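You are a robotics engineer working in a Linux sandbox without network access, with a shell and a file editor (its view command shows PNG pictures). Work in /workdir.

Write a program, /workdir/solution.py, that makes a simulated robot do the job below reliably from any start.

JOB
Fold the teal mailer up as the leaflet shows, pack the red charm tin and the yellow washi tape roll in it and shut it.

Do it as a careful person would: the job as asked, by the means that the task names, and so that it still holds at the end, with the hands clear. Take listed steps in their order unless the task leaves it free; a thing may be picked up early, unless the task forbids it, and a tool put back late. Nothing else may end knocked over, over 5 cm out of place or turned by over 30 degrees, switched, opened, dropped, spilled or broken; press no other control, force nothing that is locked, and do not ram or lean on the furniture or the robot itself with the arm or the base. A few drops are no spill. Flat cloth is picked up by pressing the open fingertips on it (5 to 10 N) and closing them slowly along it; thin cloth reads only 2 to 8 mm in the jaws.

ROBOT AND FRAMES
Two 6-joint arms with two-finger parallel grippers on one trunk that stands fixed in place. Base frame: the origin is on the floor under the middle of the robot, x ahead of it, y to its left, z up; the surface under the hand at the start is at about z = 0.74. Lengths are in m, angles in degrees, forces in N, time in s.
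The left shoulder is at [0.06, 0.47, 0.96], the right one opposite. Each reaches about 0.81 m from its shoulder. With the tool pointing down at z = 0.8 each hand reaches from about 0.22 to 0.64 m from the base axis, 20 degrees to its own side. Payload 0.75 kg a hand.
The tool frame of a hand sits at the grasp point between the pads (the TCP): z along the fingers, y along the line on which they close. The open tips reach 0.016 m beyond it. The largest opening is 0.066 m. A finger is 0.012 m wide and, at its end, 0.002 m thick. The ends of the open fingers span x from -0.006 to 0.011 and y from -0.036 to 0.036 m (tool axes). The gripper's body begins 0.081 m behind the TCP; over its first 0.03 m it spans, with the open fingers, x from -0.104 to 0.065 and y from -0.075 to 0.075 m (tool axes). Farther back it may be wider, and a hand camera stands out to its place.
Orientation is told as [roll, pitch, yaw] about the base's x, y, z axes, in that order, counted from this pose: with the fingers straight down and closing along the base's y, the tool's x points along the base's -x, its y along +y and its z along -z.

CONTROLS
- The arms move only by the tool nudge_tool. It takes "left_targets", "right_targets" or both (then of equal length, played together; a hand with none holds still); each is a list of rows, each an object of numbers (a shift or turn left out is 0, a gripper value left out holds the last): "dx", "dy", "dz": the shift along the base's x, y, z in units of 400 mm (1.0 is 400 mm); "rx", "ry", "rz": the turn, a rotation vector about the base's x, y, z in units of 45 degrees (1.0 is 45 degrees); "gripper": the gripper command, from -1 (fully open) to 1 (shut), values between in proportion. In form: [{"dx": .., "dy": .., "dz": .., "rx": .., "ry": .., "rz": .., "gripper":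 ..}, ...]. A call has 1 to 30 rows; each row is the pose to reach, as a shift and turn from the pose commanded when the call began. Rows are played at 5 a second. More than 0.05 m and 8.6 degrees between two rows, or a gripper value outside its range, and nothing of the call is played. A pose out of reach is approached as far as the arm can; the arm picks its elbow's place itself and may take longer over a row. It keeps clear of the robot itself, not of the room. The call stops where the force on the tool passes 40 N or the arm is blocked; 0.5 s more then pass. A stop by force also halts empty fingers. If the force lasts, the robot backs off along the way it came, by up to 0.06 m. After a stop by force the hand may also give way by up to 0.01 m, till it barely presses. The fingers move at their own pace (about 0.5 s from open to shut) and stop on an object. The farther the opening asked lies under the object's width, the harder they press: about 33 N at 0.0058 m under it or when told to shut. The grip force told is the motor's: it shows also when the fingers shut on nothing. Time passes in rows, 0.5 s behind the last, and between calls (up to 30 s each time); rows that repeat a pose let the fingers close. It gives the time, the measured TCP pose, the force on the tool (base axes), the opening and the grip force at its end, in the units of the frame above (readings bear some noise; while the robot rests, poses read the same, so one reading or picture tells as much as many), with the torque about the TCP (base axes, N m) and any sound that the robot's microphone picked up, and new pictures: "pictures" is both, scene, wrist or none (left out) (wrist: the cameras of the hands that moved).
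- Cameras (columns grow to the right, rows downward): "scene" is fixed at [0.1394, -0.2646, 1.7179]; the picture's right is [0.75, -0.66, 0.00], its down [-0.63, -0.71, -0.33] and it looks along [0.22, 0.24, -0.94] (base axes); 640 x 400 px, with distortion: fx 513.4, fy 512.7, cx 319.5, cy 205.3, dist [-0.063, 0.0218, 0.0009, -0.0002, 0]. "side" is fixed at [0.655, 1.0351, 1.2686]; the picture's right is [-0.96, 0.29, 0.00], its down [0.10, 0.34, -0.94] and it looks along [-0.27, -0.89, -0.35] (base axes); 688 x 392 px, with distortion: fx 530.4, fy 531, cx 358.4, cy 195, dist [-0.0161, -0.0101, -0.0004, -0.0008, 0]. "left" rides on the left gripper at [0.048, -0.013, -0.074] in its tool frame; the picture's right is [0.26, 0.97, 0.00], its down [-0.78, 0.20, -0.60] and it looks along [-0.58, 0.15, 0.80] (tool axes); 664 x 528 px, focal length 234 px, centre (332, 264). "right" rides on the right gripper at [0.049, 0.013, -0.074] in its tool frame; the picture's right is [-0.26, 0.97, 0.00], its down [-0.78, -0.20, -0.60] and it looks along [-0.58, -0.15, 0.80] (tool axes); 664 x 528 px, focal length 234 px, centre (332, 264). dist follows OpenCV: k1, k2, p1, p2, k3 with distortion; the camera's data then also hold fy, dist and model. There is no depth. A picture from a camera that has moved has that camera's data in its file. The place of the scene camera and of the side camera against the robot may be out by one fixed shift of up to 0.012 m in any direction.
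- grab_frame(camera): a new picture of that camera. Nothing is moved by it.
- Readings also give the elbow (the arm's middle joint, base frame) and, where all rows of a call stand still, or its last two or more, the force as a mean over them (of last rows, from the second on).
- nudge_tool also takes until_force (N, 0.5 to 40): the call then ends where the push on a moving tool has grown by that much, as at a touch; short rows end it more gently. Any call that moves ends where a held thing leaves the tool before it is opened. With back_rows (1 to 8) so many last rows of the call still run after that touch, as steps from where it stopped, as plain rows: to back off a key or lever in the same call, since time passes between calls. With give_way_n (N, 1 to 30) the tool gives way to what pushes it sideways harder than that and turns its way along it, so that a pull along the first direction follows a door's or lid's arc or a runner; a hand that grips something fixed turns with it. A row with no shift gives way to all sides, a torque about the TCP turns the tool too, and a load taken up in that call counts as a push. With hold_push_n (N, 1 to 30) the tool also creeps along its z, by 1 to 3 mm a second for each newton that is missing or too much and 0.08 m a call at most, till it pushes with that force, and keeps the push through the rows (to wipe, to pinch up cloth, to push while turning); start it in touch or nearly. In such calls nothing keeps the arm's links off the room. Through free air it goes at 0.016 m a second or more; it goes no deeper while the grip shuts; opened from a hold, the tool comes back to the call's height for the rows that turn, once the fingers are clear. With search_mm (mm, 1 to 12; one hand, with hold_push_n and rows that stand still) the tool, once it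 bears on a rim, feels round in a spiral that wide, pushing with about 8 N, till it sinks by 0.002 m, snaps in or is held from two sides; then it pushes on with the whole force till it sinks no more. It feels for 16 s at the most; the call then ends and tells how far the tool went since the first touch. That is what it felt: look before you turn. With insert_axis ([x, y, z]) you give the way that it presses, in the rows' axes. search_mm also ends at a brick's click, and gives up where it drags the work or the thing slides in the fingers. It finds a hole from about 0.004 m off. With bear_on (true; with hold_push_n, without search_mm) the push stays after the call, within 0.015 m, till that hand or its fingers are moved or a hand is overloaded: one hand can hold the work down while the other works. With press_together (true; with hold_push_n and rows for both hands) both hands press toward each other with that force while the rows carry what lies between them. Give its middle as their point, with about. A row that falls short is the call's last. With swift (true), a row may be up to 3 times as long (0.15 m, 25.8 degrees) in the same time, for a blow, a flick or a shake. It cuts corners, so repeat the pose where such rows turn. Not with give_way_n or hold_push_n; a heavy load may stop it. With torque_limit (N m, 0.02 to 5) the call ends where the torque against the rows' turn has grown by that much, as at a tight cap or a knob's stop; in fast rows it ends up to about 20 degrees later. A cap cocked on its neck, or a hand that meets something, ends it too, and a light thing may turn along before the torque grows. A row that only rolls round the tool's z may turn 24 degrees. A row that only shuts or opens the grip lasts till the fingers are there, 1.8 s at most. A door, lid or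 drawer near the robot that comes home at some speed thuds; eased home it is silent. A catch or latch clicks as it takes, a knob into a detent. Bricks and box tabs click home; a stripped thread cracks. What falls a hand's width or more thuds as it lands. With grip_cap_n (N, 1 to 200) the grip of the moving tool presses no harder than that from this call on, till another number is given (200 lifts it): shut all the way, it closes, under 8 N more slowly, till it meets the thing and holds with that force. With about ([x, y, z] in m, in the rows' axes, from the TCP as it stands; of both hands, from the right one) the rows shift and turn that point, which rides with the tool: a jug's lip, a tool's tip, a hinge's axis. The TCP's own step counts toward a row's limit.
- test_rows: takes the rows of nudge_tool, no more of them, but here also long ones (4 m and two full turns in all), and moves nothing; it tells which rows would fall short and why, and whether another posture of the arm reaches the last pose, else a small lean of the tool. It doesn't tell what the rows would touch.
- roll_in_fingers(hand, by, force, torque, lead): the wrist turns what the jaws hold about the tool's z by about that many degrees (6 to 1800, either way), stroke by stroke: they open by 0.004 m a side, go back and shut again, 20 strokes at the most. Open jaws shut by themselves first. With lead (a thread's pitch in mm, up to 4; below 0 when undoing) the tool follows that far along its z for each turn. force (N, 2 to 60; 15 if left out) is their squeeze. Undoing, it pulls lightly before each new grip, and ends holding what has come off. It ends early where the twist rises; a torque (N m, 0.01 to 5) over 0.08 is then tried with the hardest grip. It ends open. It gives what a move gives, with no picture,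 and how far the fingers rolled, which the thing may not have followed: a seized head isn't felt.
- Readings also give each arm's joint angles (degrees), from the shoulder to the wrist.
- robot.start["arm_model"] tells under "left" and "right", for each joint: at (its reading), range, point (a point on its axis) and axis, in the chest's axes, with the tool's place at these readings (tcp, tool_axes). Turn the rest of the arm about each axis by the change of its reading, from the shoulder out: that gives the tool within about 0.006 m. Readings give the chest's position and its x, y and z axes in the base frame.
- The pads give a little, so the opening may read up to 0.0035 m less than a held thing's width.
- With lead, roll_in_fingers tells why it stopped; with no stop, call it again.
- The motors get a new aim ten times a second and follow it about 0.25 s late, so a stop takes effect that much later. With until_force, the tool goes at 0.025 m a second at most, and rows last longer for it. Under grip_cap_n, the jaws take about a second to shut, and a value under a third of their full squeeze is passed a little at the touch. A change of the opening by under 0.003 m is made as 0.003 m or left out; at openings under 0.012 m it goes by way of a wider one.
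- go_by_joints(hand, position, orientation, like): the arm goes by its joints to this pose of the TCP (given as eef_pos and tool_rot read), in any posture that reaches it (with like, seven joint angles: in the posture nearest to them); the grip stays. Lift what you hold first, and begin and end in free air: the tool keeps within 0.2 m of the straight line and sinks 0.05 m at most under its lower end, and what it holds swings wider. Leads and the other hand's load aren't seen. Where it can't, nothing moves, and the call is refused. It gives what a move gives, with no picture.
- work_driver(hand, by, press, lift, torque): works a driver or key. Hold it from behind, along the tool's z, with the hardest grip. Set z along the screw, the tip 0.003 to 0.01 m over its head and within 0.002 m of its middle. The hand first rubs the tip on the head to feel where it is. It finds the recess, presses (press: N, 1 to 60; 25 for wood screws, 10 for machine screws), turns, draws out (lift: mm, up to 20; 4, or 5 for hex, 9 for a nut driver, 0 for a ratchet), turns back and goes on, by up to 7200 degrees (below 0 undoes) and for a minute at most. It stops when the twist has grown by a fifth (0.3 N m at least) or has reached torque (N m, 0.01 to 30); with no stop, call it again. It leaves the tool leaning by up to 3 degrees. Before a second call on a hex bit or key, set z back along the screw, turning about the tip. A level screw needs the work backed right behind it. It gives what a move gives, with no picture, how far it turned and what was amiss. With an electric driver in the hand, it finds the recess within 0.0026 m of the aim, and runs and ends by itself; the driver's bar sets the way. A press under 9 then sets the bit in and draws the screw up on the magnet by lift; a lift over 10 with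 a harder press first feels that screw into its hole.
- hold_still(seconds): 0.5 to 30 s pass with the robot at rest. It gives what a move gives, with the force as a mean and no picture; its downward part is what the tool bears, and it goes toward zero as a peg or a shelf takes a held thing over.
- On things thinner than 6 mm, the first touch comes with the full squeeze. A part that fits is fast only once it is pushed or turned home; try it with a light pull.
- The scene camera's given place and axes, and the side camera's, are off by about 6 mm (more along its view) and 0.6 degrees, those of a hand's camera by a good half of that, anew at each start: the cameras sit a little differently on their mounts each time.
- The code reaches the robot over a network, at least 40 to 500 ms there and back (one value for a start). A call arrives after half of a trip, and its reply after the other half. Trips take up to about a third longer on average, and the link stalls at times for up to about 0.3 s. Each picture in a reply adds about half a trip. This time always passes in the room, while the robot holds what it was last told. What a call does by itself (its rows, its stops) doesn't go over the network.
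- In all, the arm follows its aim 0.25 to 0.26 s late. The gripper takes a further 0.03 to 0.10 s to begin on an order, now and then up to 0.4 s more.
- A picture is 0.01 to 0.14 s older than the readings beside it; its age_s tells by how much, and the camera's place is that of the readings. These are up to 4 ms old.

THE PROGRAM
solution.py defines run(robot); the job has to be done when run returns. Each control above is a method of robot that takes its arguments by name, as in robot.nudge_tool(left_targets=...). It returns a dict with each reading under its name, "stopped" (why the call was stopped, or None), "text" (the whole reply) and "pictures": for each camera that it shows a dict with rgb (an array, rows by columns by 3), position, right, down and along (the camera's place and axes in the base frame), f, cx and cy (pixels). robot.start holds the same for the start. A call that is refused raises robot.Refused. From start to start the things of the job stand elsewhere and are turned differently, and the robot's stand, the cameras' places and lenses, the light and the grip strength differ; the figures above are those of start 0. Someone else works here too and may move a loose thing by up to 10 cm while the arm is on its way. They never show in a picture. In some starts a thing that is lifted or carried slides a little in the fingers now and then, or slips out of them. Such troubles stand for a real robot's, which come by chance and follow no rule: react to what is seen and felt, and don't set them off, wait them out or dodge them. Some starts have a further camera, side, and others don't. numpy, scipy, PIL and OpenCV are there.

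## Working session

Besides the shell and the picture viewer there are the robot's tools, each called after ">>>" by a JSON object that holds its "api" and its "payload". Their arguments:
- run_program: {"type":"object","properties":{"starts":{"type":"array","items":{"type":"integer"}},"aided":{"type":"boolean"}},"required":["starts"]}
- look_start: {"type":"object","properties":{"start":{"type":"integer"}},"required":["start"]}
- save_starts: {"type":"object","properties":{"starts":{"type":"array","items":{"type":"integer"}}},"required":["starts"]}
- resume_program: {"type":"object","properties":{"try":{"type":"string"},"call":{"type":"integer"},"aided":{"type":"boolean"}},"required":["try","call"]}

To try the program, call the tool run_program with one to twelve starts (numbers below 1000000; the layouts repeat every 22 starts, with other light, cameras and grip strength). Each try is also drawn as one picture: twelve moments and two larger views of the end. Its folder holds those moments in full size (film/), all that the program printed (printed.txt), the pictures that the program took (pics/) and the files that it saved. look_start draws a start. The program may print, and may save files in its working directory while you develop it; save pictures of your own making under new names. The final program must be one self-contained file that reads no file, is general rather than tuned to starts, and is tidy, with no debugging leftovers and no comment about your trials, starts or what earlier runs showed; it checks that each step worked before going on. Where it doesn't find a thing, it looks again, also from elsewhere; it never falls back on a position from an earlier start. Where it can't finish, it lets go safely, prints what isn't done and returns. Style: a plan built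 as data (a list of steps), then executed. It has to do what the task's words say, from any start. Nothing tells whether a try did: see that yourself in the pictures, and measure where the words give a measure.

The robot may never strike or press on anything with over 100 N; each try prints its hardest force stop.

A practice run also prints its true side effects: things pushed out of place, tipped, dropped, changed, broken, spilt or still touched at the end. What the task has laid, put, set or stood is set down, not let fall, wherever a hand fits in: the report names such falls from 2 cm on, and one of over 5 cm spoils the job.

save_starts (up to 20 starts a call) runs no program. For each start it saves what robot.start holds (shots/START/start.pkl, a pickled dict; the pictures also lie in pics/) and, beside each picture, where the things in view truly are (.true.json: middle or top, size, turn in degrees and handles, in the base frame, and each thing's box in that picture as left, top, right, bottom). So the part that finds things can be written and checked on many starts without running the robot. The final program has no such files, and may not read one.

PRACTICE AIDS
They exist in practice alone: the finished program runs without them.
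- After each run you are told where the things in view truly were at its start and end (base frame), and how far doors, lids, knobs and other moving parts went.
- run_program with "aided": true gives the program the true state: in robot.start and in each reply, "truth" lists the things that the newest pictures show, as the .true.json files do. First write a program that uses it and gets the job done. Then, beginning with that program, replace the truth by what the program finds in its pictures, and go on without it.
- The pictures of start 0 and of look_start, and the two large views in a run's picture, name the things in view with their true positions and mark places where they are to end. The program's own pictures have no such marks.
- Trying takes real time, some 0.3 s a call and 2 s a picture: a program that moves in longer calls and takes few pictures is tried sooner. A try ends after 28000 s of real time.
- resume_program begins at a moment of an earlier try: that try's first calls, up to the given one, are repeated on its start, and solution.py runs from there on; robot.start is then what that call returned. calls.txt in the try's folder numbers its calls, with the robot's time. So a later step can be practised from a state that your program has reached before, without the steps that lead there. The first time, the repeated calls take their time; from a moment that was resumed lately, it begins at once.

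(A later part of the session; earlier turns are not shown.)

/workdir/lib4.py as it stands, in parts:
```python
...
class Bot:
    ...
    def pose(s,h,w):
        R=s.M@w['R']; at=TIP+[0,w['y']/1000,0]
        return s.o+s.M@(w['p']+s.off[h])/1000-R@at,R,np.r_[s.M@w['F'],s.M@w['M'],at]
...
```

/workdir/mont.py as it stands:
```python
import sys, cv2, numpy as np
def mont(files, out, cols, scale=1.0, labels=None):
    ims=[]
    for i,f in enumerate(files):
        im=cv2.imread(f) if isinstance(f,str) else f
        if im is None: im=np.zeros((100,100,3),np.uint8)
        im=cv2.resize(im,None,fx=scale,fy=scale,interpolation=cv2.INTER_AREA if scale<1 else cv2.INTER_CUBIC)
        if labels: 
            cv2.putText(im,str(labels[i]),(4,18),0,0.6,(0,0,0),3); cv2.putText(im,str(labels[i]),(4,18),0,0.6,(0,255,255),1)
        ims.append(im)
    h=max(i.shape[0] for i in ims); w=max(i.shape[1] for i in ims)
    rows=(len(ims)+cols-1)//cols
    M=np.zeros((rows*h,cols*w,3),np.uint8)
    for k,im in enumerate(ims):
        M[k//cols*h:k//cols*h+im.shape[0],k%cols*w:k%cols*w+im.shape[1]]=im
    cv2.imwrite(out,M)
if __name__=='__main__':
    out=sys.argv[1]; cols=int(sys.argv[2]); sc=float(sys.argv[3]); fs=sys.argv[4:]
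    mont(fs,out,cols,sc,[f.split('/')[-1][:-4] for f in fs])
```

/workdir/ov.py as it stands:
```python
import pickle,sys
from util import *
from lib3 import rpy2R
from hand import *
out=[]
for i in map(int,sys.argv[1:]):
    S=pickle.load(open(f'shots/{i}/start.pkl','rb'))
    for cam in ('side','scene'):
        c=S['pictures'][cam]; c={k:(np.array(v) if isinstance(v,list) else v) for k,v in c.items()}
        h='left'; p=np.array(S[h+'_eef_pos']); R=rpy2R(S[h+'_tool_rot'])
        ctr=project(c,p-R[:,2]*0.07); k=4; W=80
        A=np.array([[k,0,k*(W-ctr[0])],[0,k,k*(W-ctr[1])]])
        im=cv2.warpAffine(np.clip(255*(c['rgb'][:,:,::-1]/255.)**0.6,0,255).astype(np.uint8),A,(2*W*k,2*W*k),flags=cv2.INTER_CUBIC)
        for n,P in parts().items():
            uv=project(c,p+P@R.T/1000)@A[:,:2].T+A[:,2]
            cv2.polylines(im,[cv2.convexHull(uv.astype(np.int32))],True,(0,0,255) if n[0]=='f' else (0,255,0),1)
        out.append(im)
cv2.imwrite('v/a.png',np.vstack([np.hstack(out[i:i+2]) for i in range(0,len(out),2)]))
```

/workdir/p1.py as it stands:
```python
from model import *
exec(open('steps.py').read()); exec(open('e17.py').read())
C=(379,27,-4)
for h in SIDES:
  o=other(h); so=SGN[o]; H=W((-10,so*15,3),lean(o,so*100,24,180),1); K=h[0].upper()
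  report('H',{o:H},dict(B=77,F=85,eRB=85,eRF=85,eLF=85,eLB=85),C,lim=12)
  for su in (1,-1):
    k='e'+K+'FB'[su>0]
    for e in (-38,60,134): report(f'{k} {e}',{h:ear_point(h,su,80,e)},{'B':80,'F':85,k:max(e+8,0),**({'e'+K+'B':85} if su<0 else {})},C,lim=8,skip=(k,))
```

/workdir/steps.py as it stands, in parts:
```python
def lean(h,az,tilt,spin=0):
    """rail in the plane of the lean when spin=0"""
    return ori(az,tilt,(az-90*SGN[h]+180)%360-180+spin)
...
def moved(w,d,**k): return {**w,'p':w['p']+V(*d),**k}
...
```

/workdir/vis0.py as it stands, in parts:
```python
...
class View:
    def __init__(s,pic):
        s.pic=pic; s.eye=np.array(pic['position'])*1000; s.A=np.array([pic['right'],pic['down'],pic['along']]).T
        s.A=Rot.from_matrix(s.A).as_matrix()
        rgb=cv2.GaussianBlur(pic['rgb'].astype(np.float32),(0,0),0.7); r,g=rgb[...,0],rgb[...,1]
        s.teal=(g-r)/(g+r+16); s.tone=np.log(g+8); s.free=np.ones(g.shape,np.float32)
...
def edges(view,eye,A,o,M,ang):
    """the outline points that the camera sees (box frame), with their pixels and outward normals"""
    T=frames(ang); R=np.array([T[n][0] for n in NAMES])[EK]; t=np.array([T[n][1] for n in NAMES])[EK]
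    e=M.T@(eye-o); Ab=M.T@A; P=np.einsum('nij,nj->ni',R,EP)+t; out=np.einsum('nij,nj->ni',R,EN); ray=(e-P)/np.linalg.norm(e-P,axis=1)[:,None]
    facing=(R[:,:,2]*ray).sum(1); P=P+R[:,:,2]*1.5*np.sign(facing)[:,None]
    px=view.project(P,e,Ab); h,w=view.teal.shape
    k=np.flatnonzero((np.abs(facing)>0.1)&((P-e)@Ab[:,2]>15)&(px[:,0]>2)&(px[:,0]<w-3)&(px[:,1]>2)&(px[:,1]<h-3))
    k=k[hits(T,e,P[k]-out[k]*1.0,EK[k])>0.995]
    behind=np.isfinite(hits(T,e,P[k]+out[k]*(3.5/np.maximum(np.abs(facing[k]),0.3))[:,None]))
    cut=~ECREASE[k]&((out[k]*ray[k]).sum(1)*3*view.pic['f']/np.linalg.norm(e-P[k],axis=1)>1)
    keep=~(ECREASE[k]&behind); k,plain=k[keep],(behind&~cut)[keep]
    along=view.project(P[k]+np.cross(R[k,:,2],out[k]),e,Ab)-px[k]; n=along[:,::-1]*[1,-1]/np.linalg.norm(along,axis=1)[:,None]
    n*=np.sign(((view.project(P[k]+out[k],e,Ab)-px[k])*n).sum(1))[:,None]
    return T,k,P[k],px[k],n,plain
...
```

```bash
cd /workdir; mkdir -p src old; mv e[0-9].py e[12][0-9].py an[123].py lib[0-3].py p1.py ov.py old/ 2>/dev/null
cat > src/1_model.py <<'E'
"""Folds a die-cut mailer, packs a tin and a tape roll in it and shuts it.

Lengths are in mm, angles in degrees, forces in N, moments in N m. The mailer's frame lies on the
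table under the middle of its floor: u towards the lid, v to the left, z up.
"""
import re
from dataclasses import dataclass, field, replace
from functools import partial
from typing import Callable

import cv2
import numpy as np
from scipy.linalg import block_diag
from scipy.ndimage import gaussian_filter1d
from scipy.spatial import ConvexHull
from scipy.spatial.transform import Rotation

# ---------------------------------------------------------------- geometry

X, Y, Z = np.eye(3)
DOWN = np.diag([-1.0, 1.0, -1.0])
TABLE = 740.0


class Failed(Exception):
    """A step did not go as planned."""


def vec(*values):
    return np.array(values, float)


def cos(angle):
    return np.cos(np.radians(angle))


def sin(angle):
    return np.sin(np.radians(angle))


def wrap(angle):
    return (angle + 180) % 360 - 180


def rot(axis, angle=1.0):
    return cv2.Rodrigues(np.asarray(axis, float) * np.radians(angle))[0]


def turn_between(start, end):
    return Rotation.from_matrix(end @ start.T).as_rotvec(degrees=True)


def tool(towards, tilt, spin=0):
    """Axes of a hand that is spun about the vertical and then leans towards an azimuth."""
    return rot(rot(Z, towards) @ Y, tilt) @ rot(Z, spin) @ DOWN


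def leaning(towards, tilt, spin=0):
    """Like tool, with the spin counted from where the jaws close in the plane of the lean."""
    return tool(towards, tilt, towards - 90 + spin)


# ---------------------------------------------------------------- the arms

SIGN = {"left": 1, "right": -1}
UPPER_ARM, FOREARM, WRIST, ELBOW_RISE = 305.9, 300.3, 199.7, 11.31
FINGERTIP = vec(2, 0, 16)
WIDE = 66.0
STIFFNESS = vec(78, 180, 300, 50, 80, 15)


def shoulder(side):
    return vec(60, 470 * SIGN[side], 960)


def chain(side, q):
    """The joints' axes, a point on each, and the tool's place and axes."""
    s, root = -SIGN[side], shoulder(side)
    waist = rot(Z, s * q[0])
    elbow = root + waist @ rot(Y, q[1] + ELBOW_RISE) @ Z * UPPER_ARM
    forearm = waist @ rot(Y, q[1] + q[2])
    wrist = elbow + forearm[:, 2] * FOREARM
    rolled = forearm @ rot(Z, s * q[3])
    bent = rolled @ rot(Y, q[4])
    axes = np.array([s * Z, waist[:, 1], waist[:, 1], s * forearm[:, 2], rolled[:, 1], s * bent[:, 2]])
    points = np.array([root, root, elbow, wrist, wrist, wrist])
    return axes, points, wrist + WRIST * bent[:, 2], bent @ rot(Z, s * q[5])


def forward(side, q):
    return chain(side, q)[2:]


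def postures(side, p, R):
    """The two sets of joint angles, wrist plain and flipped, that reach a pose."""
    s, w = -SIGN[side], p - WRIST * R[:, 2] - shoulder(side)
    d = min(np.linalg.norm(w), UPPER_ARM + FOREARM - 1e-3)
    heading, slope = np.degrees([np.arctan2(w[1], w[0]), np.arctan2(np.hypot(w[0], w[1]), w[2])])
    upper = slope - np.degrees(np.arccos((UPPER_ARM**2 + d**2 - FOREARM**2) / (2 * UPPER_ARM * d)))
    lower = slope + np.degrees(np.arccos((FOREARM**2 + d**2 - UPPER_ARM**2) / (2 * FOREARM * d)))
    hand = (rot(Z, heading) @ rot(Y, lower)).T @ R
    roll, bend, twist = Rotation.from_matrix(hand).as_euler("ZYZ", degrees=True)
    q = vec(s * heading, upper - ELBOW_RISE, lower - upper + ELBOW_RISE, s * roll, bend, s * twist)
    return q, wrap(q * [1, 1, 1, 1, -1, 1] + [0, 0, 0, 180, 0, 180])


def inverse(side, p, R, near):
    return min((near + wrap(q - near) for q in postures(side, p, R)), key=lambda q: np.abs(q - near).sum())


def slack(side, q):
    """How far each joint sags under the arm's weight, and its dead band."""
    axes, points, _, R = chain(side, q)

    def lever(arm):
        return (np.cross(arm / 1000, -Z) * axes).sum(1)

    sag = (lever(points[2] - points) * [0, 2.09, 0, 0, 0, 0] + lever(points[3] - points) * [0, 1.48, 1.59, 0, 0, 0]
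           + lever(R[:, 2] * 100) * [0, 2.1, 1.26, 5.07, 2.44, 0])
    return sag, vec(0.14, 0.28 + 0.45 * sag[1], 0.37, 0.19, 0.22, 0.15)


def bending(side, q, load):
    """How far the soft joints give under a load: force, moment and its point in the tool's frame."""
    axes, points, p, R = chain(side, q)
    torques = np.cross(axes, (p + R @ load[6:] - points) / 1000) @ load[:3] + axes @ load[3:6]
    return np.degrees(torques / STIFFNESS)


def cuboid(xs, ys, zs):
    return np.array([(x, y, z) for x in xs for y in ys for z in zs], float)


def bodies(side, q, width):
    """Corners of convex bodies that enclose the two fingers, the gripper and the arm."""
    _, points, p, R = chain(side, q)
    a = width / 2
    fingers = [np.vstack([cuboid((-3, 7), (s * a, s * (a + 2)), (16,)),
                          cuboid((-28, 23), (s * (a + 4), s * (a + 31)), (-45, -60))]) for s in (1, -1)]
    gripper = [cuboid((-34, 24), (-75, 75), (-100, -60)), cuboid((-30, 30), (-30, 30), (-215, -81)),
               cuboid((-108, -30), (-25, 25), (-148, -98)), cuboid((25, 68), (-28, 28), (-95, -62))]
    joint = 50 * np.vstack([np.eye(3), -np.eye(3)])
    return [part @ R.T + p for part in fingers + gripper] + [np.vstack([joint + points[k], joint + points[k + 1]]) for k in (1, 2)]


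# ---------------------------------------------------------------- the mailer

@dataclass
class Panel:
    parent: str
    pivot: tuple
    axis: np.ndarray
    corners: list
    creased: tuple


def die_cut():
    """The flat blank. A panel's `creased` numbers the sides that are creases, not cuts."""
    def mirrored(half):
        return half + [(u, -v) for u, v in half[::-1]]

    panels = {
        "floor": Panel(None, None, None, mirrored([(-56.5, 88.2), (56.5, 88.2)]), (0, 1, 2, 3)),
        "front": Panel("floor", (-56.5, 0), Y, mirrored([(-56.5, 85), (-115, 85)]), (0, 2, 3)),
        "back": Panel("floor", (56.5, 0), -Y, mirrored([(56.5, 85), (115.5, 85)]), (0, 1, 2, 3)),
        "lid": Panel("back", (115.5, 0), -Y, mirrored([(115.5, 77), (225.3, 77)]), (0, 1, 2, 3)),
        "tuck": Panel("lid", (225.3, 0), -Y, mirrored([(225.3, 73), (261, 72.5), (271, 66.8), (276, 59), (277.8, 52)]), (9,)),
    }
    ear = [(59.1, 85), (59.1, 134), (63, 137.3), (96.7, 137.3), (110.2, 113.6), (112.7, 85)]
    wing = [(117, 77), (118, 87), (125, 99.5), (141, 114.8), (167, 128.6), (199, 128), (217.6, 77)]
    for side, s in SIGN.items():
        for name, parent, corners, creased in (
                ("front ear", "front", [(-u, v) for u, v in ear], (5,)),
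                ("back ear", "back", ear, (5,)),
                ("outer", "floor", [(-57.2, 88.2), (57.2, 88.2), (57.2, 147.3), (-57.2, 147.3)], (0, 2)),
                ("top", f"{side} outer", [(-53.2, 147.3), (53.2, 147.3), (53.2, 154.1), (-53.2, 154.1)], (0, 2)),
                ("inner", f"{side} top", [(-53, 154.1), (53, 154.1), (50.7, 211.5), (-50.7, 211.5)], (0,)),
                ("wing", "lid", wing, (6,))):
            panels[f"{side} {name}"] = Panel(parent, (0, s * corners[0][1]), s * X, [(u, s * v) for u, v in corners], creased)
    return panels


PANELS = die_cut()
NAMES = list(PANELS)
CREASES = NAMES[1:]
CARD = 3.0


def fold(angles):
    """Each panel's turn and shift from its place in the flat blank."""
    frames = {"floor": (np.eye(3), np.zeros(3))}
    for name in CREASES:
        panel = PANELS[name]
        (R, t), turn, pivot = frames[panel.parent], rot(panel.axis, angles[name]), vec(*panel.pivot, CARD / 2)
        frames[name] = R @ turn, R @ (pivot - turn @ pivot) + t
    return frames


def carried_by(name):
    return [name] + [n for child in CREASES if PANELS[child].parent == name for n in carried_by(child)]


def outline_points(spacing=3.5):
    """Points along the panels' sides and the floor's slots: place, outward direction, panel, on a crease."""
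    rows = []
    for k, (name, panel) in enumerate(PANELS.items()):
        corners = np.array(panel.corners)
        for i, (a, b) in enumerate(zip(corners, np.roll(corners, -1, 0))):
            length = np.linalg.norm(b - a)
            out = vec(b[1] - a[1], a[0] - b[0]) / length
            out *= np.sign(out @ (a - corners.mean(0)))
            count = max(int(length / spacing), 1)
            for p in a + (b - a) * (np.arange(count)[:, None] + 0.5) / count:
                in_thumb_notch = name == "front" and i == 1 and abs(p[1]) < 13
                if not in_thumb_notch:
                    rows.append(([*p, CARD / 2], [*out, 0], k, i in panel.creased))
    slot = [((u, v), (0, out)) for u in np.arange(21, 40, spacing) for v, out in ((80.9, 1), (85, -1))]
    slot += [((18.1, 83), (1, 0)), ((40.7, 83), (-1, 0))]
    for flip in ((1, 1), (1, -1), (-1, 1), (-1, -1)):
        rows += [([*np.multiply(p, flip), CARD / 2], [*np.multiply(out, flip), 0], 0, False) for p, out in slot]
    return [np.array(column) for column in zip(*rows)]


EDGE_POINT, EDGE_OUT, EDGE_PANEL, EDGE_CREASED = outline_points()
EDGE_MOVED = {name: np.isin(EDGE_PANEL, [NAMES.index(n) for n in carried_by(name)]) for name in CREASES}
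SLABS = [np.unique(ConvexHull([(u, v, z) for u, v in panel.corners for z in (0.2, CARD - 0.2)]).equations.round(5), axis=0)
         for panel in PANELS.values()]


def first_hit(frames, eye, points, own=-1):
    """For each ray from the eye to a point, the share of the way at which it enters a panel."""
    first = np.full(len(points), np.inf)
    for k, (faces, (R, t)) in enumerate(zip(SLABS, frames.values())):
        normals = faces[:, :3] @ R.T
        rate = normals @ (points - eye).T + 1e-9
        share = -(normals @ (eye - t) + faces[:, 3])[:, None] / rate
        enters, leaves = np.where(rate < 0, share, 0).max(0), np.where(rate > 0, share, np.inf).min(0)
        first = np.where((enters < leaves) & (own != k), np.minimum(first, enters), first)
    return first


E
cat > src/2_sight.py <<'E'
# ---------------------------------------------------------------- pictures

def joints_read(reply, side):
    R = Rotation.from_euler("xyz", reply[f"{side}_tool_rot"], degrees=True).as_matrix() @ DOWN
    return inverse(side, np.array(reply[f"{side}_eef_pos"]) * 1000, R, np.delete(reply[f"{side}_joint angles"], 2))


class View:
    """A picture, its camera, and the readings that were taken with it."""

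    def __init__(self, name, reply):
        self.name, self.lens = name, reply["pictures"][name]
        self.joints = {side: joints_read(reply, side) for side in SIGN}
        self.widths = {side: reply[f"{side}_width"] * 1000 for side in SIGN}
        self.eye = np.array(self.lens["position"]) * 1000
        self.axes = Rotation.from_matrix(np.array([self.lens[k] for k in ("right", "down", "along")]).T).as_matrix()
        self.rgb = cv2.GaussianBlur(self.lens["rgb"].astype(np.float32), (0, 0), 0.7)
        red, green = self.rgb[..., 0], self.rgb[..., 1]
        self.teal = np.minimum((green - red) / (green + red + 16), 0.45)
        self.tone = np.log(green + 8)
        self.free = np.ones_like(green)

    def project(self, points, camera):
        eye, axes = camera
        lens, d = self.lens, (points - eye) @ axes
        x, y = (d[..., k] / np.maximum(d[..., 2], 1e-3) for k in (0, 1))
        if "dist" in lens:
            k1, k2, p1, p2, k3 = lens["dist"]
            r2 = np.minimum(x * x + y * y, 1.5)
            scale = 1 + r2 * (k1 + r2 * (k2 + r2 * k3))
            x, y = x * scale + 2 * p1 * x * y + p2 * (r2 + 2 * x * x), y * scale + p1 * (r2 + 2 * y * y) + 2 * p2 * x * y
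        return np.stack([lens["f"] * x + lens["cx"], lens.get("fy", lens["f"]) * y + lens["cy"]], -1)

    def cover(self, corners, camera):
        """Marks the pixels that a convex body hides."""
        share = np.linspace(0, 1, 12)[:, None, None, None]
        points = (corners[:, None] * share + corners * (1 - share)).reshape(-1, 3)
        points = points[(points - camera[0]) @ camera[1][:, 2] > 6]
        if len(points) > 2:
            hull = cv2.convexHull(np.clip(self.project(points, camera), -4000, 4000).astype(np.int32))
            cv2.fillConvexPoly(self.free, hull, 0)
            cv2.polylines(self.free, [hull], True, 0, 10 if self.name in SIGN else 5)

    def outline(self, camera, frames, among=True):
        """The outline points in sight: their numbers, places, pixels, outward normals, and whether
        they only show as one shade of teal against another."""
        eye, axes = camera
        R, t = (np.array(part)[EDGE_PANEL] for part in zip(*frames.values()))
        points, out = np.einsum("nij,nj->ni", R, EDGE_POINT) + t, np.einsum("nij,nj->ni", R, EDGE_OUT)
        distance = np.linalg.norm(eye - points, axis=1)
        back = (eye - points) / distance[:, None]
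        facing = (R[:, :, 2] * back).sum(1)
        points += R[:, :, 2] * np.sign(facing)[:, None] * CARD / 2
        pixels = self.project(points, camera)
        inside = ((pixels > 2) & (pixels < np.array(self.free.shape[::-1]) - 3)).all(1)
        k = np.flatnonzero(among & inside & (np.abs(facing) > 0.1) & ((points - eye) @ axes[:, 2] > 15))
        k = k[self.free[pixels[k, 1].astype(int), pixels[k, 0].astype(int)] > 0]
        k = k[first_hit(frames, eye, points[k] - out[k], EDGE_PANEL[k]) > 0.995]
        beyond = points[k] + out[k] * (3.5 / np.maximum(np.abs(facing[k]), 0.3))[:, None]
        backed = np.isfinite(first_hit(frames, eye, beyond))
        cut_shows = (out[k] * back[k]).sum(1) * CARD * self.lens["f"] / distance[k] > 1
        usable = ~(EDGE_CREASED[k] & backed)
        k, faint = k[usable], (backed & ~cut_shows)[usable]
        along = self.project(points[k] + np.cross(R[k, :, 2], out[k]), camera) - pixels[k]
        normals = along[:, ::-1] * [1, -1] / np.linalg.norm(along, axis=1)[:, None]
        normals *= np.sign(((self.project(points[k] + out[k], camera) - pixels[k]) * normals).sum(1))[:, None]
        return k, points[k], pixels[k], normals, faint

    def edges(self, pixels, normals, faint, windows):
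        """Offset and strength (0 to 1) of the likeliest edge across each outline point."""
        if len(pixels) == 0:
            return np.zeros(0), np.zeros(0)
        blur = np.clip(np.median(windows) / 4, 0.6, 4)
        half = int(4 * windows.max() + 6 * blur)
        offsets = np.arange(-half, half + 1) / 2
        grid = (pixels[:, None] + normals[:, None] * offsets[:, None]).astype(np.float32)

        def profile(image):
            return cv2.remap(image, grid, None, cv2.INTER_LINEAR, borderMode=cv2.BORDER_REPLICATE)

        def rise(image):
            return gaussian_filter1d(profile(image), 2 * blur, axis=1, order=1, mode="nearest") * 5 * np.hypot(blur, 1)

        response = -rise(self.teal) / 0.3
        response = np.where(faint[:, None], np.maximum(0.7 * response, np.minimum(2 * np.abs(rise(self.tone)), 0.7)), response)
        peak = (response >= np.roll(response, 1, 1)) & (response >= np.roll(response, -1, 1)) & (profile(self.free) > 0.99)
        strength = np.clip((response - 0.15) / 0.6, 0, 1) * peak
        best = (strength * np.exp(-0.5 * (offsets / (1.3 * windows[:, None])) ** 2)).argmax(1)
        return offsets[best], strength[np.arange(len(best)), best]


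# ---------------------------------------------------------------- what is known of the world

ERRORS = {"left": slice(0, 12), "right": slice(12, 24), "scene": slice(24, 30)}
PLACE = slice(30, 33)
KNOWN = 33


class World:
    """Estimates, from edges in the pictures, the mailer's place and crease angles together with the
    errors of the arms' joint readings and of the cameras' mounts."""

    def __init__(self):
        arm = [0.8, 0.8, 0.8, 1.5, 1.5, 1.5] + [3] * 3 + [0.4] * 3
        self.state = np.zeros(KNOWN)
        self.state[PLACE] = 330, 0, 0
        self.cov = np.diag(np.square(arm + arm + [9] * 3 + [0.6] * 3 + [30, 30, 10]))
        self.angles = dict.fromkeys(CREASES, 0.0)
        self.doubt = dict.fromkeys(CREASES, 0.5)

    def frame(self, state=None):
        x, y, yaw = (self.state if state is None else state)[PLACE]
        return vec(x, y, TABLE), rot(Z, yaw)

    def joint_errors(self, side):
        return self.state[ERRORS[side]][:6]

    def camera(self, view, state=None):
        """The camera's true place and axes in the base frame."""
        errors = (self.state if state is None else state)[ERRORS[view.name]]
        if view.name not in SIGN:
            return view.eye + errors[:3], rot(errors[3:]) @ view.axes
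        q = view.joints[view.name]
        (p_read, R_read), (p, R) = forward(view.name, q), forward(view.name, q + errors[:6])
        return p + R @ (R_read.T @ (view.eye - p_read) + errors[6:9]), R @ rot(errors[9:]) @ R_read.T @ view.axes

    def camera_at_mailer(self, view, state=None):
        (origin, R), (eye, axes) = self.frame(state), self.camera(view, state)
        return R.T @ (eye - origin), R.T @ axes

    def mask_robot(self, view):
        for side in SIGN:
            parts = bodies(side, view.joints[side] + self.joint_errors(side), view.widths[side])
            for corners in parts[:2] if side == view.name else parts:
                view.cover(corners, self.camera(view))

    def loosen(self, shift, turn):
        """Allows for the mailer having moved."""
        self.cov[PLACE, PLACE] += np.diag(np.square([shift, shift, turn]))

    def expect(self, angles, doubt=10):
        self.angles.update(angles)
        self.doubt.update(dict.fromkeys(angles, doubt))

    def camera_slopes(self, view):
        """How the camera shifts and turns against the mailer with each unknown."""
        eye, axes = self.camera_at_mailer(view)
        slopes = np.zeros((6, KNOWN))
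        for k in np.r_[ERRORS[view.name], PLACE]:
            moved_eye, moved_axes = self.camera_at_mailer(view, self.state + 0.01 * np.eye(KNOWN)[k])
            slopes[:, k] = np.r_[moved_eye - eye, turn_between(axes, moved_axes)] / 0.01
        return slopes

    def fitted(self, views, rounds=9):
        """A new World in which the outline is drawn onto the pictures' edges, in narrowing windows."""
        jitter = [[0.6] * 3 + [0.15] * 3 if view.name in SIGN else [0.2] * 3 + [0.02] * 3 for view in views]
        start = np.r_[self.state, [self.angles[name] for name in CREASES], np.zeros(6 * len(views))]
        spread = block_diag(self.cov, np.diag(np.square(np.r_[[self.doubt[name] for name in CREASES], np.ravel(jitter)])))
        prior, x, creases = np.linalg.inv(spread), start.copy(), slice(KNOWN, KNOWN + len(CREASES))
        slopes = [self.camera_slopes(view) for view in views]
        for _ in range(rounds):
            frames, rows = fold(dict(zip(CREASES, x[creases]))), []
            for i, view in enumerate(views):
                own = slice(creases.stop + 6 * i, creases.stop + 6 * i + 6)
                eye, axes = self.camera_at_mailer(view, x)
                camera = eye + x[own][:3], rot(x[own][3:]) @ axes
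                k, points, pixels, normals, faint = view.outline(camera, frames)
                pull = (((view.project(points + 0.1 * np.eye(3)[:, None], camera) - pixels) * normals).sum(2) / 0.1).T
                J = np.zeros((len(k), len(x)))
                J[:, own] = -np.c_[pull, np.radians(np.cross(points - camera[0], pull))]
                J[:, :KNOWN] = J[:, own] @ slopes[i]
                for column, name in enumerate(CREASES, KNOWN):
                    (R, t), panel = frames[name], PANELS[name]
                    swing = np.cross(R @ panel.axis, points - R @ [*panel.pivot, CARD / 2] - t)
                    J[:, column] = np.radians((swing * pull).sum(1)) * EDGE_MOVED[name][k]
                windows = np.clip(1.3 * np.sqrt((J @ spread * J).sum(1)), 1.3, 24)
                rows.append((J, windows, *view.edges(pixels, normals, faint, windows)))
            J, windows, offsets, strength = (np.concatenate(column) for column in zip(*rows))
            step = np.zeros(len(x))
            for _ in range(4):
                weights = strength / (1 + ((offsets - J @ step) / (0.6 * windows)) ** 2) ** 2 / (8 * np.maximum(0.4 * windows, 1) ** 2)
                cov = np.linalg.inv(J.T * weights @ J + prior)
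                step = cov @ (J.T @ (weights * offsets) - prior @ (x - start))
            x += step
            spread = 0.45 * spread + 0.55 * cov
        world = World()
        world.state, world.cov = x[:KNOWN], cov[:KNOWN, :KNOWN]
        world.angles, world.doubt = dict(zip(CREASES, x[creases])), dict(zip(CREASES, np.sqrt(np.diag(cov)[creases])))
        return world

    def support(self, views, angles=None, among=True, within=1.5):
        """How many of the outline points in sight lie on an edge, and how many are in sight."""
        frames, found, seen = fold(angles or self.angles), 0, 0
        for view in views:
            camera = self.camera_at_mailer(view)
            k, points, pixels, normals, faint = view.outline(camera, frames, among)
            windows = np.clip(within * view.lens["f"] / np.linalg.norm(points - camera[0], axis=1), 1.2, 10)
            offsets, strength = view.edges(pixels, normals, faint, windows)
            found += (np.minimum(2 * strength, 1) * (np.abs(offsets) <= windows)).sum()
            seen += len(k)
        return found, seen

    def agreement(self, views, among=True):
        found, seen = self.support(views, among=among)
        return found / max(seen, 1)

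    def merit(self, views, **options):
        found, seen = self.support(views, **options)
        return found - 0.45 * seen

    def scan(self, views, name):
        """The angle of one crease, out of its whole range, that the pictures bear out best."""
        return max(np.arange(0, 125, 4.0), key=lambda angle: self.merit(
            views, angles={**self.angles, name: angle}, among=EDGE_MOVED[name], within=2.5))

    def search(self, view, turns):
        """Moves the mailer to where its silhouette covers the most teal of the scene picture."""
        camera, frames = self.camera(view), fold(self.angles)
        score = cv2.resize(np.clip((view.teal - 0.14) * 12, -1, 1) * view.free, None, fx=0.5, fy=0.5, interpolation=cv2.INTER_AREA)
        shapes = [np.c_[PANELS[name].corners, np.full(len(PANELS[name].corners), CARD)] @ R.T + t for name, (R, t) in frames.items()]
        for turns in (turns, np.arange(-6, 7, 2)):
            origin, matches = self.frame()[0], []
            middle = view.project(origin, camera)
            for yaw in self.state[PLACE][2] + turns:
                stamp = np.zeros((241, 241), np.float32)
                for shape in shapes:
                    pixels = (view.project(shape @ rot(Z, yaw).T + origin, camera) - middle) / 2 + 120
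                    cv2.fillConvexPoly(stamp, np.round(pixels).astype(np.int32), 1)
                _, best, _, at = cv2.minMaxLoc(cv2.filter2D(score, -1, stamp, borderType=cv2.BORDER_CONSTANT))
                matches.append((best, yaw, at))
            _, yaw, at = max(matches)
            ray = camera[1] @ [(2 * at[0] - view.lens["cx"]) / view.lens["f"], (2 * at[1] - view.lens["cy"]) / view.lens["f"], 1]
            self.state[PLACE] = *(camera[0] + ray * (TABLE - camera[0][2]) / ray[2])[:2], wrap(yaw)


E
cat > dv.py <<'E'
exec(open('/workdir/src/1_model.py').read()+open('/workdir/src/2_sight.py').read())
import pickle,time,copy,glob,json
from mont import mont
np.set_printoptions(precision=1,suppress=True,linewidth=200)
def draw(w,v,scale=1):
    im=v.lens['rgb'][:,:,::-1].copy(); m=v.free<0.5; im[m]=im[m]*0.7+np.array([40,0,40]); cam=w.camera_at_mailer(v)
    k,P,px,n,faint=v.outline(cam,fold(w.angles)); win=np.clip(1.5*v.lens['f']/np.linalg.norm(P-cam[0],axis=1),1.2,10); off,s=v.edges(px,n,faint,win)
    if v.name=='scene':
        c=v.project(vec(20,0,30),cam).astype(int); x0,y0=np.clip(c-[166,132],0,[im.shape[1]-332,im.shape[0]-264]); im=cv2.resize(im[y0:y0+264,x0:x0+332],None,fx=2,fy=2,interpolation=cv2.INTER_CUBIC); px=(px-[x0,y0])*2+0.5
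    for p,ok in zip(px,(np.abs(off)<=win)&(s>0.25)): cv2.circle(im,tuple(int(x) for x in np.round(p)),1,(0,255,255) if ok else (0,0,255),-1)
    return im
E
cat > an9.py <<'E'
from dv import *
ims=[]
for i in range(22):
    r=pickle.load(open(f'shots/{i}/start.pkl','rb')); w=World(); t=time.time()
    T={x['name']:x for f in glob.glob(f'shots/{i}/pics/*.true.json') for x in json.load(open(f))['things']}['teal mailer']
    V=[View(n,r) for n in ('scene','left','right')]
    for v in V: w.mask_robot(v)
    w.search(V[0],np.arange(-180,180,8)); s=w.state[PLACE].copy(); t1=time.time()-t
    w.cov[PLACE,PLACE]=np.diag([12,12,3.])**2
    w1=w.fitted(V[:1]); w2=w1.fitted(V); tr=np.r_[np.array(T['centre'][:2])*1000,T['yaw']+90]
    print(i,tr,'search',s-tr,'scene',w1.state[PLACE]-tr,'all',w2.state[PLACE]-tr,'agree',[round(w2.agreement([v]),2) for v in V],[w2.support([v])[1] for v in V],'%.1f %.1f'%(t1,time.time()-t))
    ims.append([draw(w2,v) for v in V])
mont(sum([ims[i] for i in (0,5,12)],[]),'v/m.png',3,0.7)
E
OMP_NUM_THREADS=1 python3 an9.py
```

```text
0 [265. -62.   9.] search [-0.9  0.6 -1. ] scene [-1.4  1.6 -0.6] all [-3.5  0.9 -0.5] agree [np.float64(0.65), np.float64(0.78), np.float64(0.79)] [522, 244, 261] 0.4 0.7
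1 [ 331. -110.  -19.] search [5.1 6.2 1. ] scene [5.7 7.2 0.7] all [4.8 5.3 1. ] agree [np.float64(0.79), np.float64(0.76), np.float64(0.88)] [417, 447, 436] 0.4 0.7
2 [ 383. -106.  -12.] search [ -6.7 -10.1   0. ] scene [ -3.8 -11.8   0.2] all [ 1.3 -5.2 -0.2] agree [np.float64(0.75), np.float64(0.79), np.float64(0.93)] [590, 504, 289] 0.4 0.7
3 [296.  88. -18.] search [8.  3.2 2. ] scene [10.2  4.   0.8] all [1.8 4.  0.2] agree [np.float64(0.72), np.float64(0.95), np.float64(0.97)] [497, 193, 469] 0.4 0.7
4 [344.  51.  -1.] search [-0.2 -4.9  3. ] scene [ 0.2 -1.9  1.4] all [2.7 0.5 1.6] agree [np.float64(0.8), np.float64(0.89), np.float64(0.8)] [427, 354, 381] 0.4 0.6
5 [373.  94.   8.] search [ 4.1 12.9  0. ] scene [ 3.7 14.   0.4] all [0.7 4.4 0.5] agree [np.float64(0.82), np.float64(0.89), np.float64(0.84)] [347, 429, 507] 0.4 0.7
6 [287.  17.  13.] search [-2.5  2.6  1. ] scene [-2.2  3.  -0.2] all [1.8 2.4 0. ] agree [np.float64(0.64), np.float64(0.83), np.float64(0.82)] [499, 387, 346] 0.5 0.8
7 [342. 126.  14.] search [ 8. -9.  0.] scene [13.8 -4.1  0.1] all [ 7.4  1.5 -0.6] agree [np.float64(0.82), np.float64(0.13), np.float64(0.78)] [390, 276, 506] 0.4 0.6
8 [370.  25. -34.] search [-5.8 -5.6  0. ] scene [-4.8 -7.6 -0.1] all [ 0.9 -0.5  0.6] agree [np.float64(0.78), np.float64(0.71), np.float64(0.87)] [455, 433, 472] 0.3 0.7
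9 [344. -39.  -8.] search [ 4.9 -6.4  0. ] scene [ 2.  -6.9 -0.5] all [-2.5 -3.3 -0.8] agree [np.float64(0.86), np.float64(0.87), np.float64(0.9)] [393, 424, 322] 0.4 0.7
10 [367. 106.  12.] search [-4.2 17.4  0. ] scene [-6.  16.6  0.3] all [-3.8  4.6  0.3] agree [np.float64(0.79), np.float64(0.66), np.float64(0.92)] [513, 317, 333] 0.4 0.8
11 [306.  -2.  27.] search [ 20.6 -16.4  -1. ] scene [ 20.6 -14.1  -0.3] all [16.  -2.5 -0.2] agree [np.float64(0.77), np.float64(0.91), np.float64(0.87)] [420, 436, 390] 0.4 0.7
12 [350. -40.   8.] search [10.4  2.6  0. ] scene [11.   6.4  0. ] all [ 5.2  1.2 -0.2] agree [np.float64(0.82), np.float64(0.9), np.float64(0.94)] [475, 406, 234] 0.4 0.8
13 [254. -15.   8.] search [32.7 13.7  2. ] scene [27.5  9.5  0.7] all [21.8  1.7  0.5] agree [np.float64(0.6), np.float64(0.7), np.float64(0.76)] [494, 400, 392] 0.4 0.7
14 [339.  15.  -2.] search [  5.2 -14.    0. ] scene [  6.8 -14.5   0.1] all [ 4.6 -0.2 -0.2] agree [np.float64(0.77), np.float64(0.9), np.float64(0.81)] [358, 396, 507] 0.5 0.8
15 [265. -30.  11.] search [-0.8 25.3 -1. ] scene [ 1.1 25.4  0.6] all [2.3 9.9 0.3] agree [np.float64(0.63), np.float64(0.84), np.float64(0.87)] [596, 316, 238] 0.4 0.7
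16 [349.  88.  10.] search [ 4.3 11.5  2. ] scene [ 2.1 11.3  1. ] all [-1.7  7.6  0.4] agree [np.float64(0.79), np.float64(0.61), np.float64(0.92)] [571, 242, 453] 0.4 0.7
17 [ 310. -105.    4.] search [-15.   13.1   0. ] scene [-14.2  12.3  -0.2] all [-0.7  1.9 -0.3] agree [np.float64(0.78), np.float64(0.85), np.float64(0.69)] [587, 376, 374] 0.4 0.7
18 [248.   9.  -8.] search [-2.4 18.8  2. ] scene [-1.2 21.  -0.3] all [-2.2  2.4  0.1] agree [np.float64(0.63), np.float64(0.88), np.float64(0.75)] [611, 309, 173] 0.4 0.7
19 [351.  36.  -5.] search [ 0.3  9.9 -1. ] scene [ 2.6  7.1 -0.5] all [ 3.9 -2.2 -0.6] agree [np.float64(0.84), np.float64(0.88), np.float64(0.82)] [482, 339, 497] 0.4 0.7
20 [298.  -4.  -7.] search [13.9  3.2 -1. ] scene [13.4  3.5 -0.7] all [10.   5.9 -0.8] agree [np.float64(0.66), np.float64(0.86), np.float64(0.73)] [404, 495, 517] 0.4 0.7
21 [249. -54. -16.] search [1.2 1.8 0. ] scene [ 2.5  1.8 -0.1] all [ 5.2  1.1 -0.2] agree [np.float64(0.64), np.float64(0.88), np.float64(0.99)] [611, 271, 124] 0.4 0.7
```

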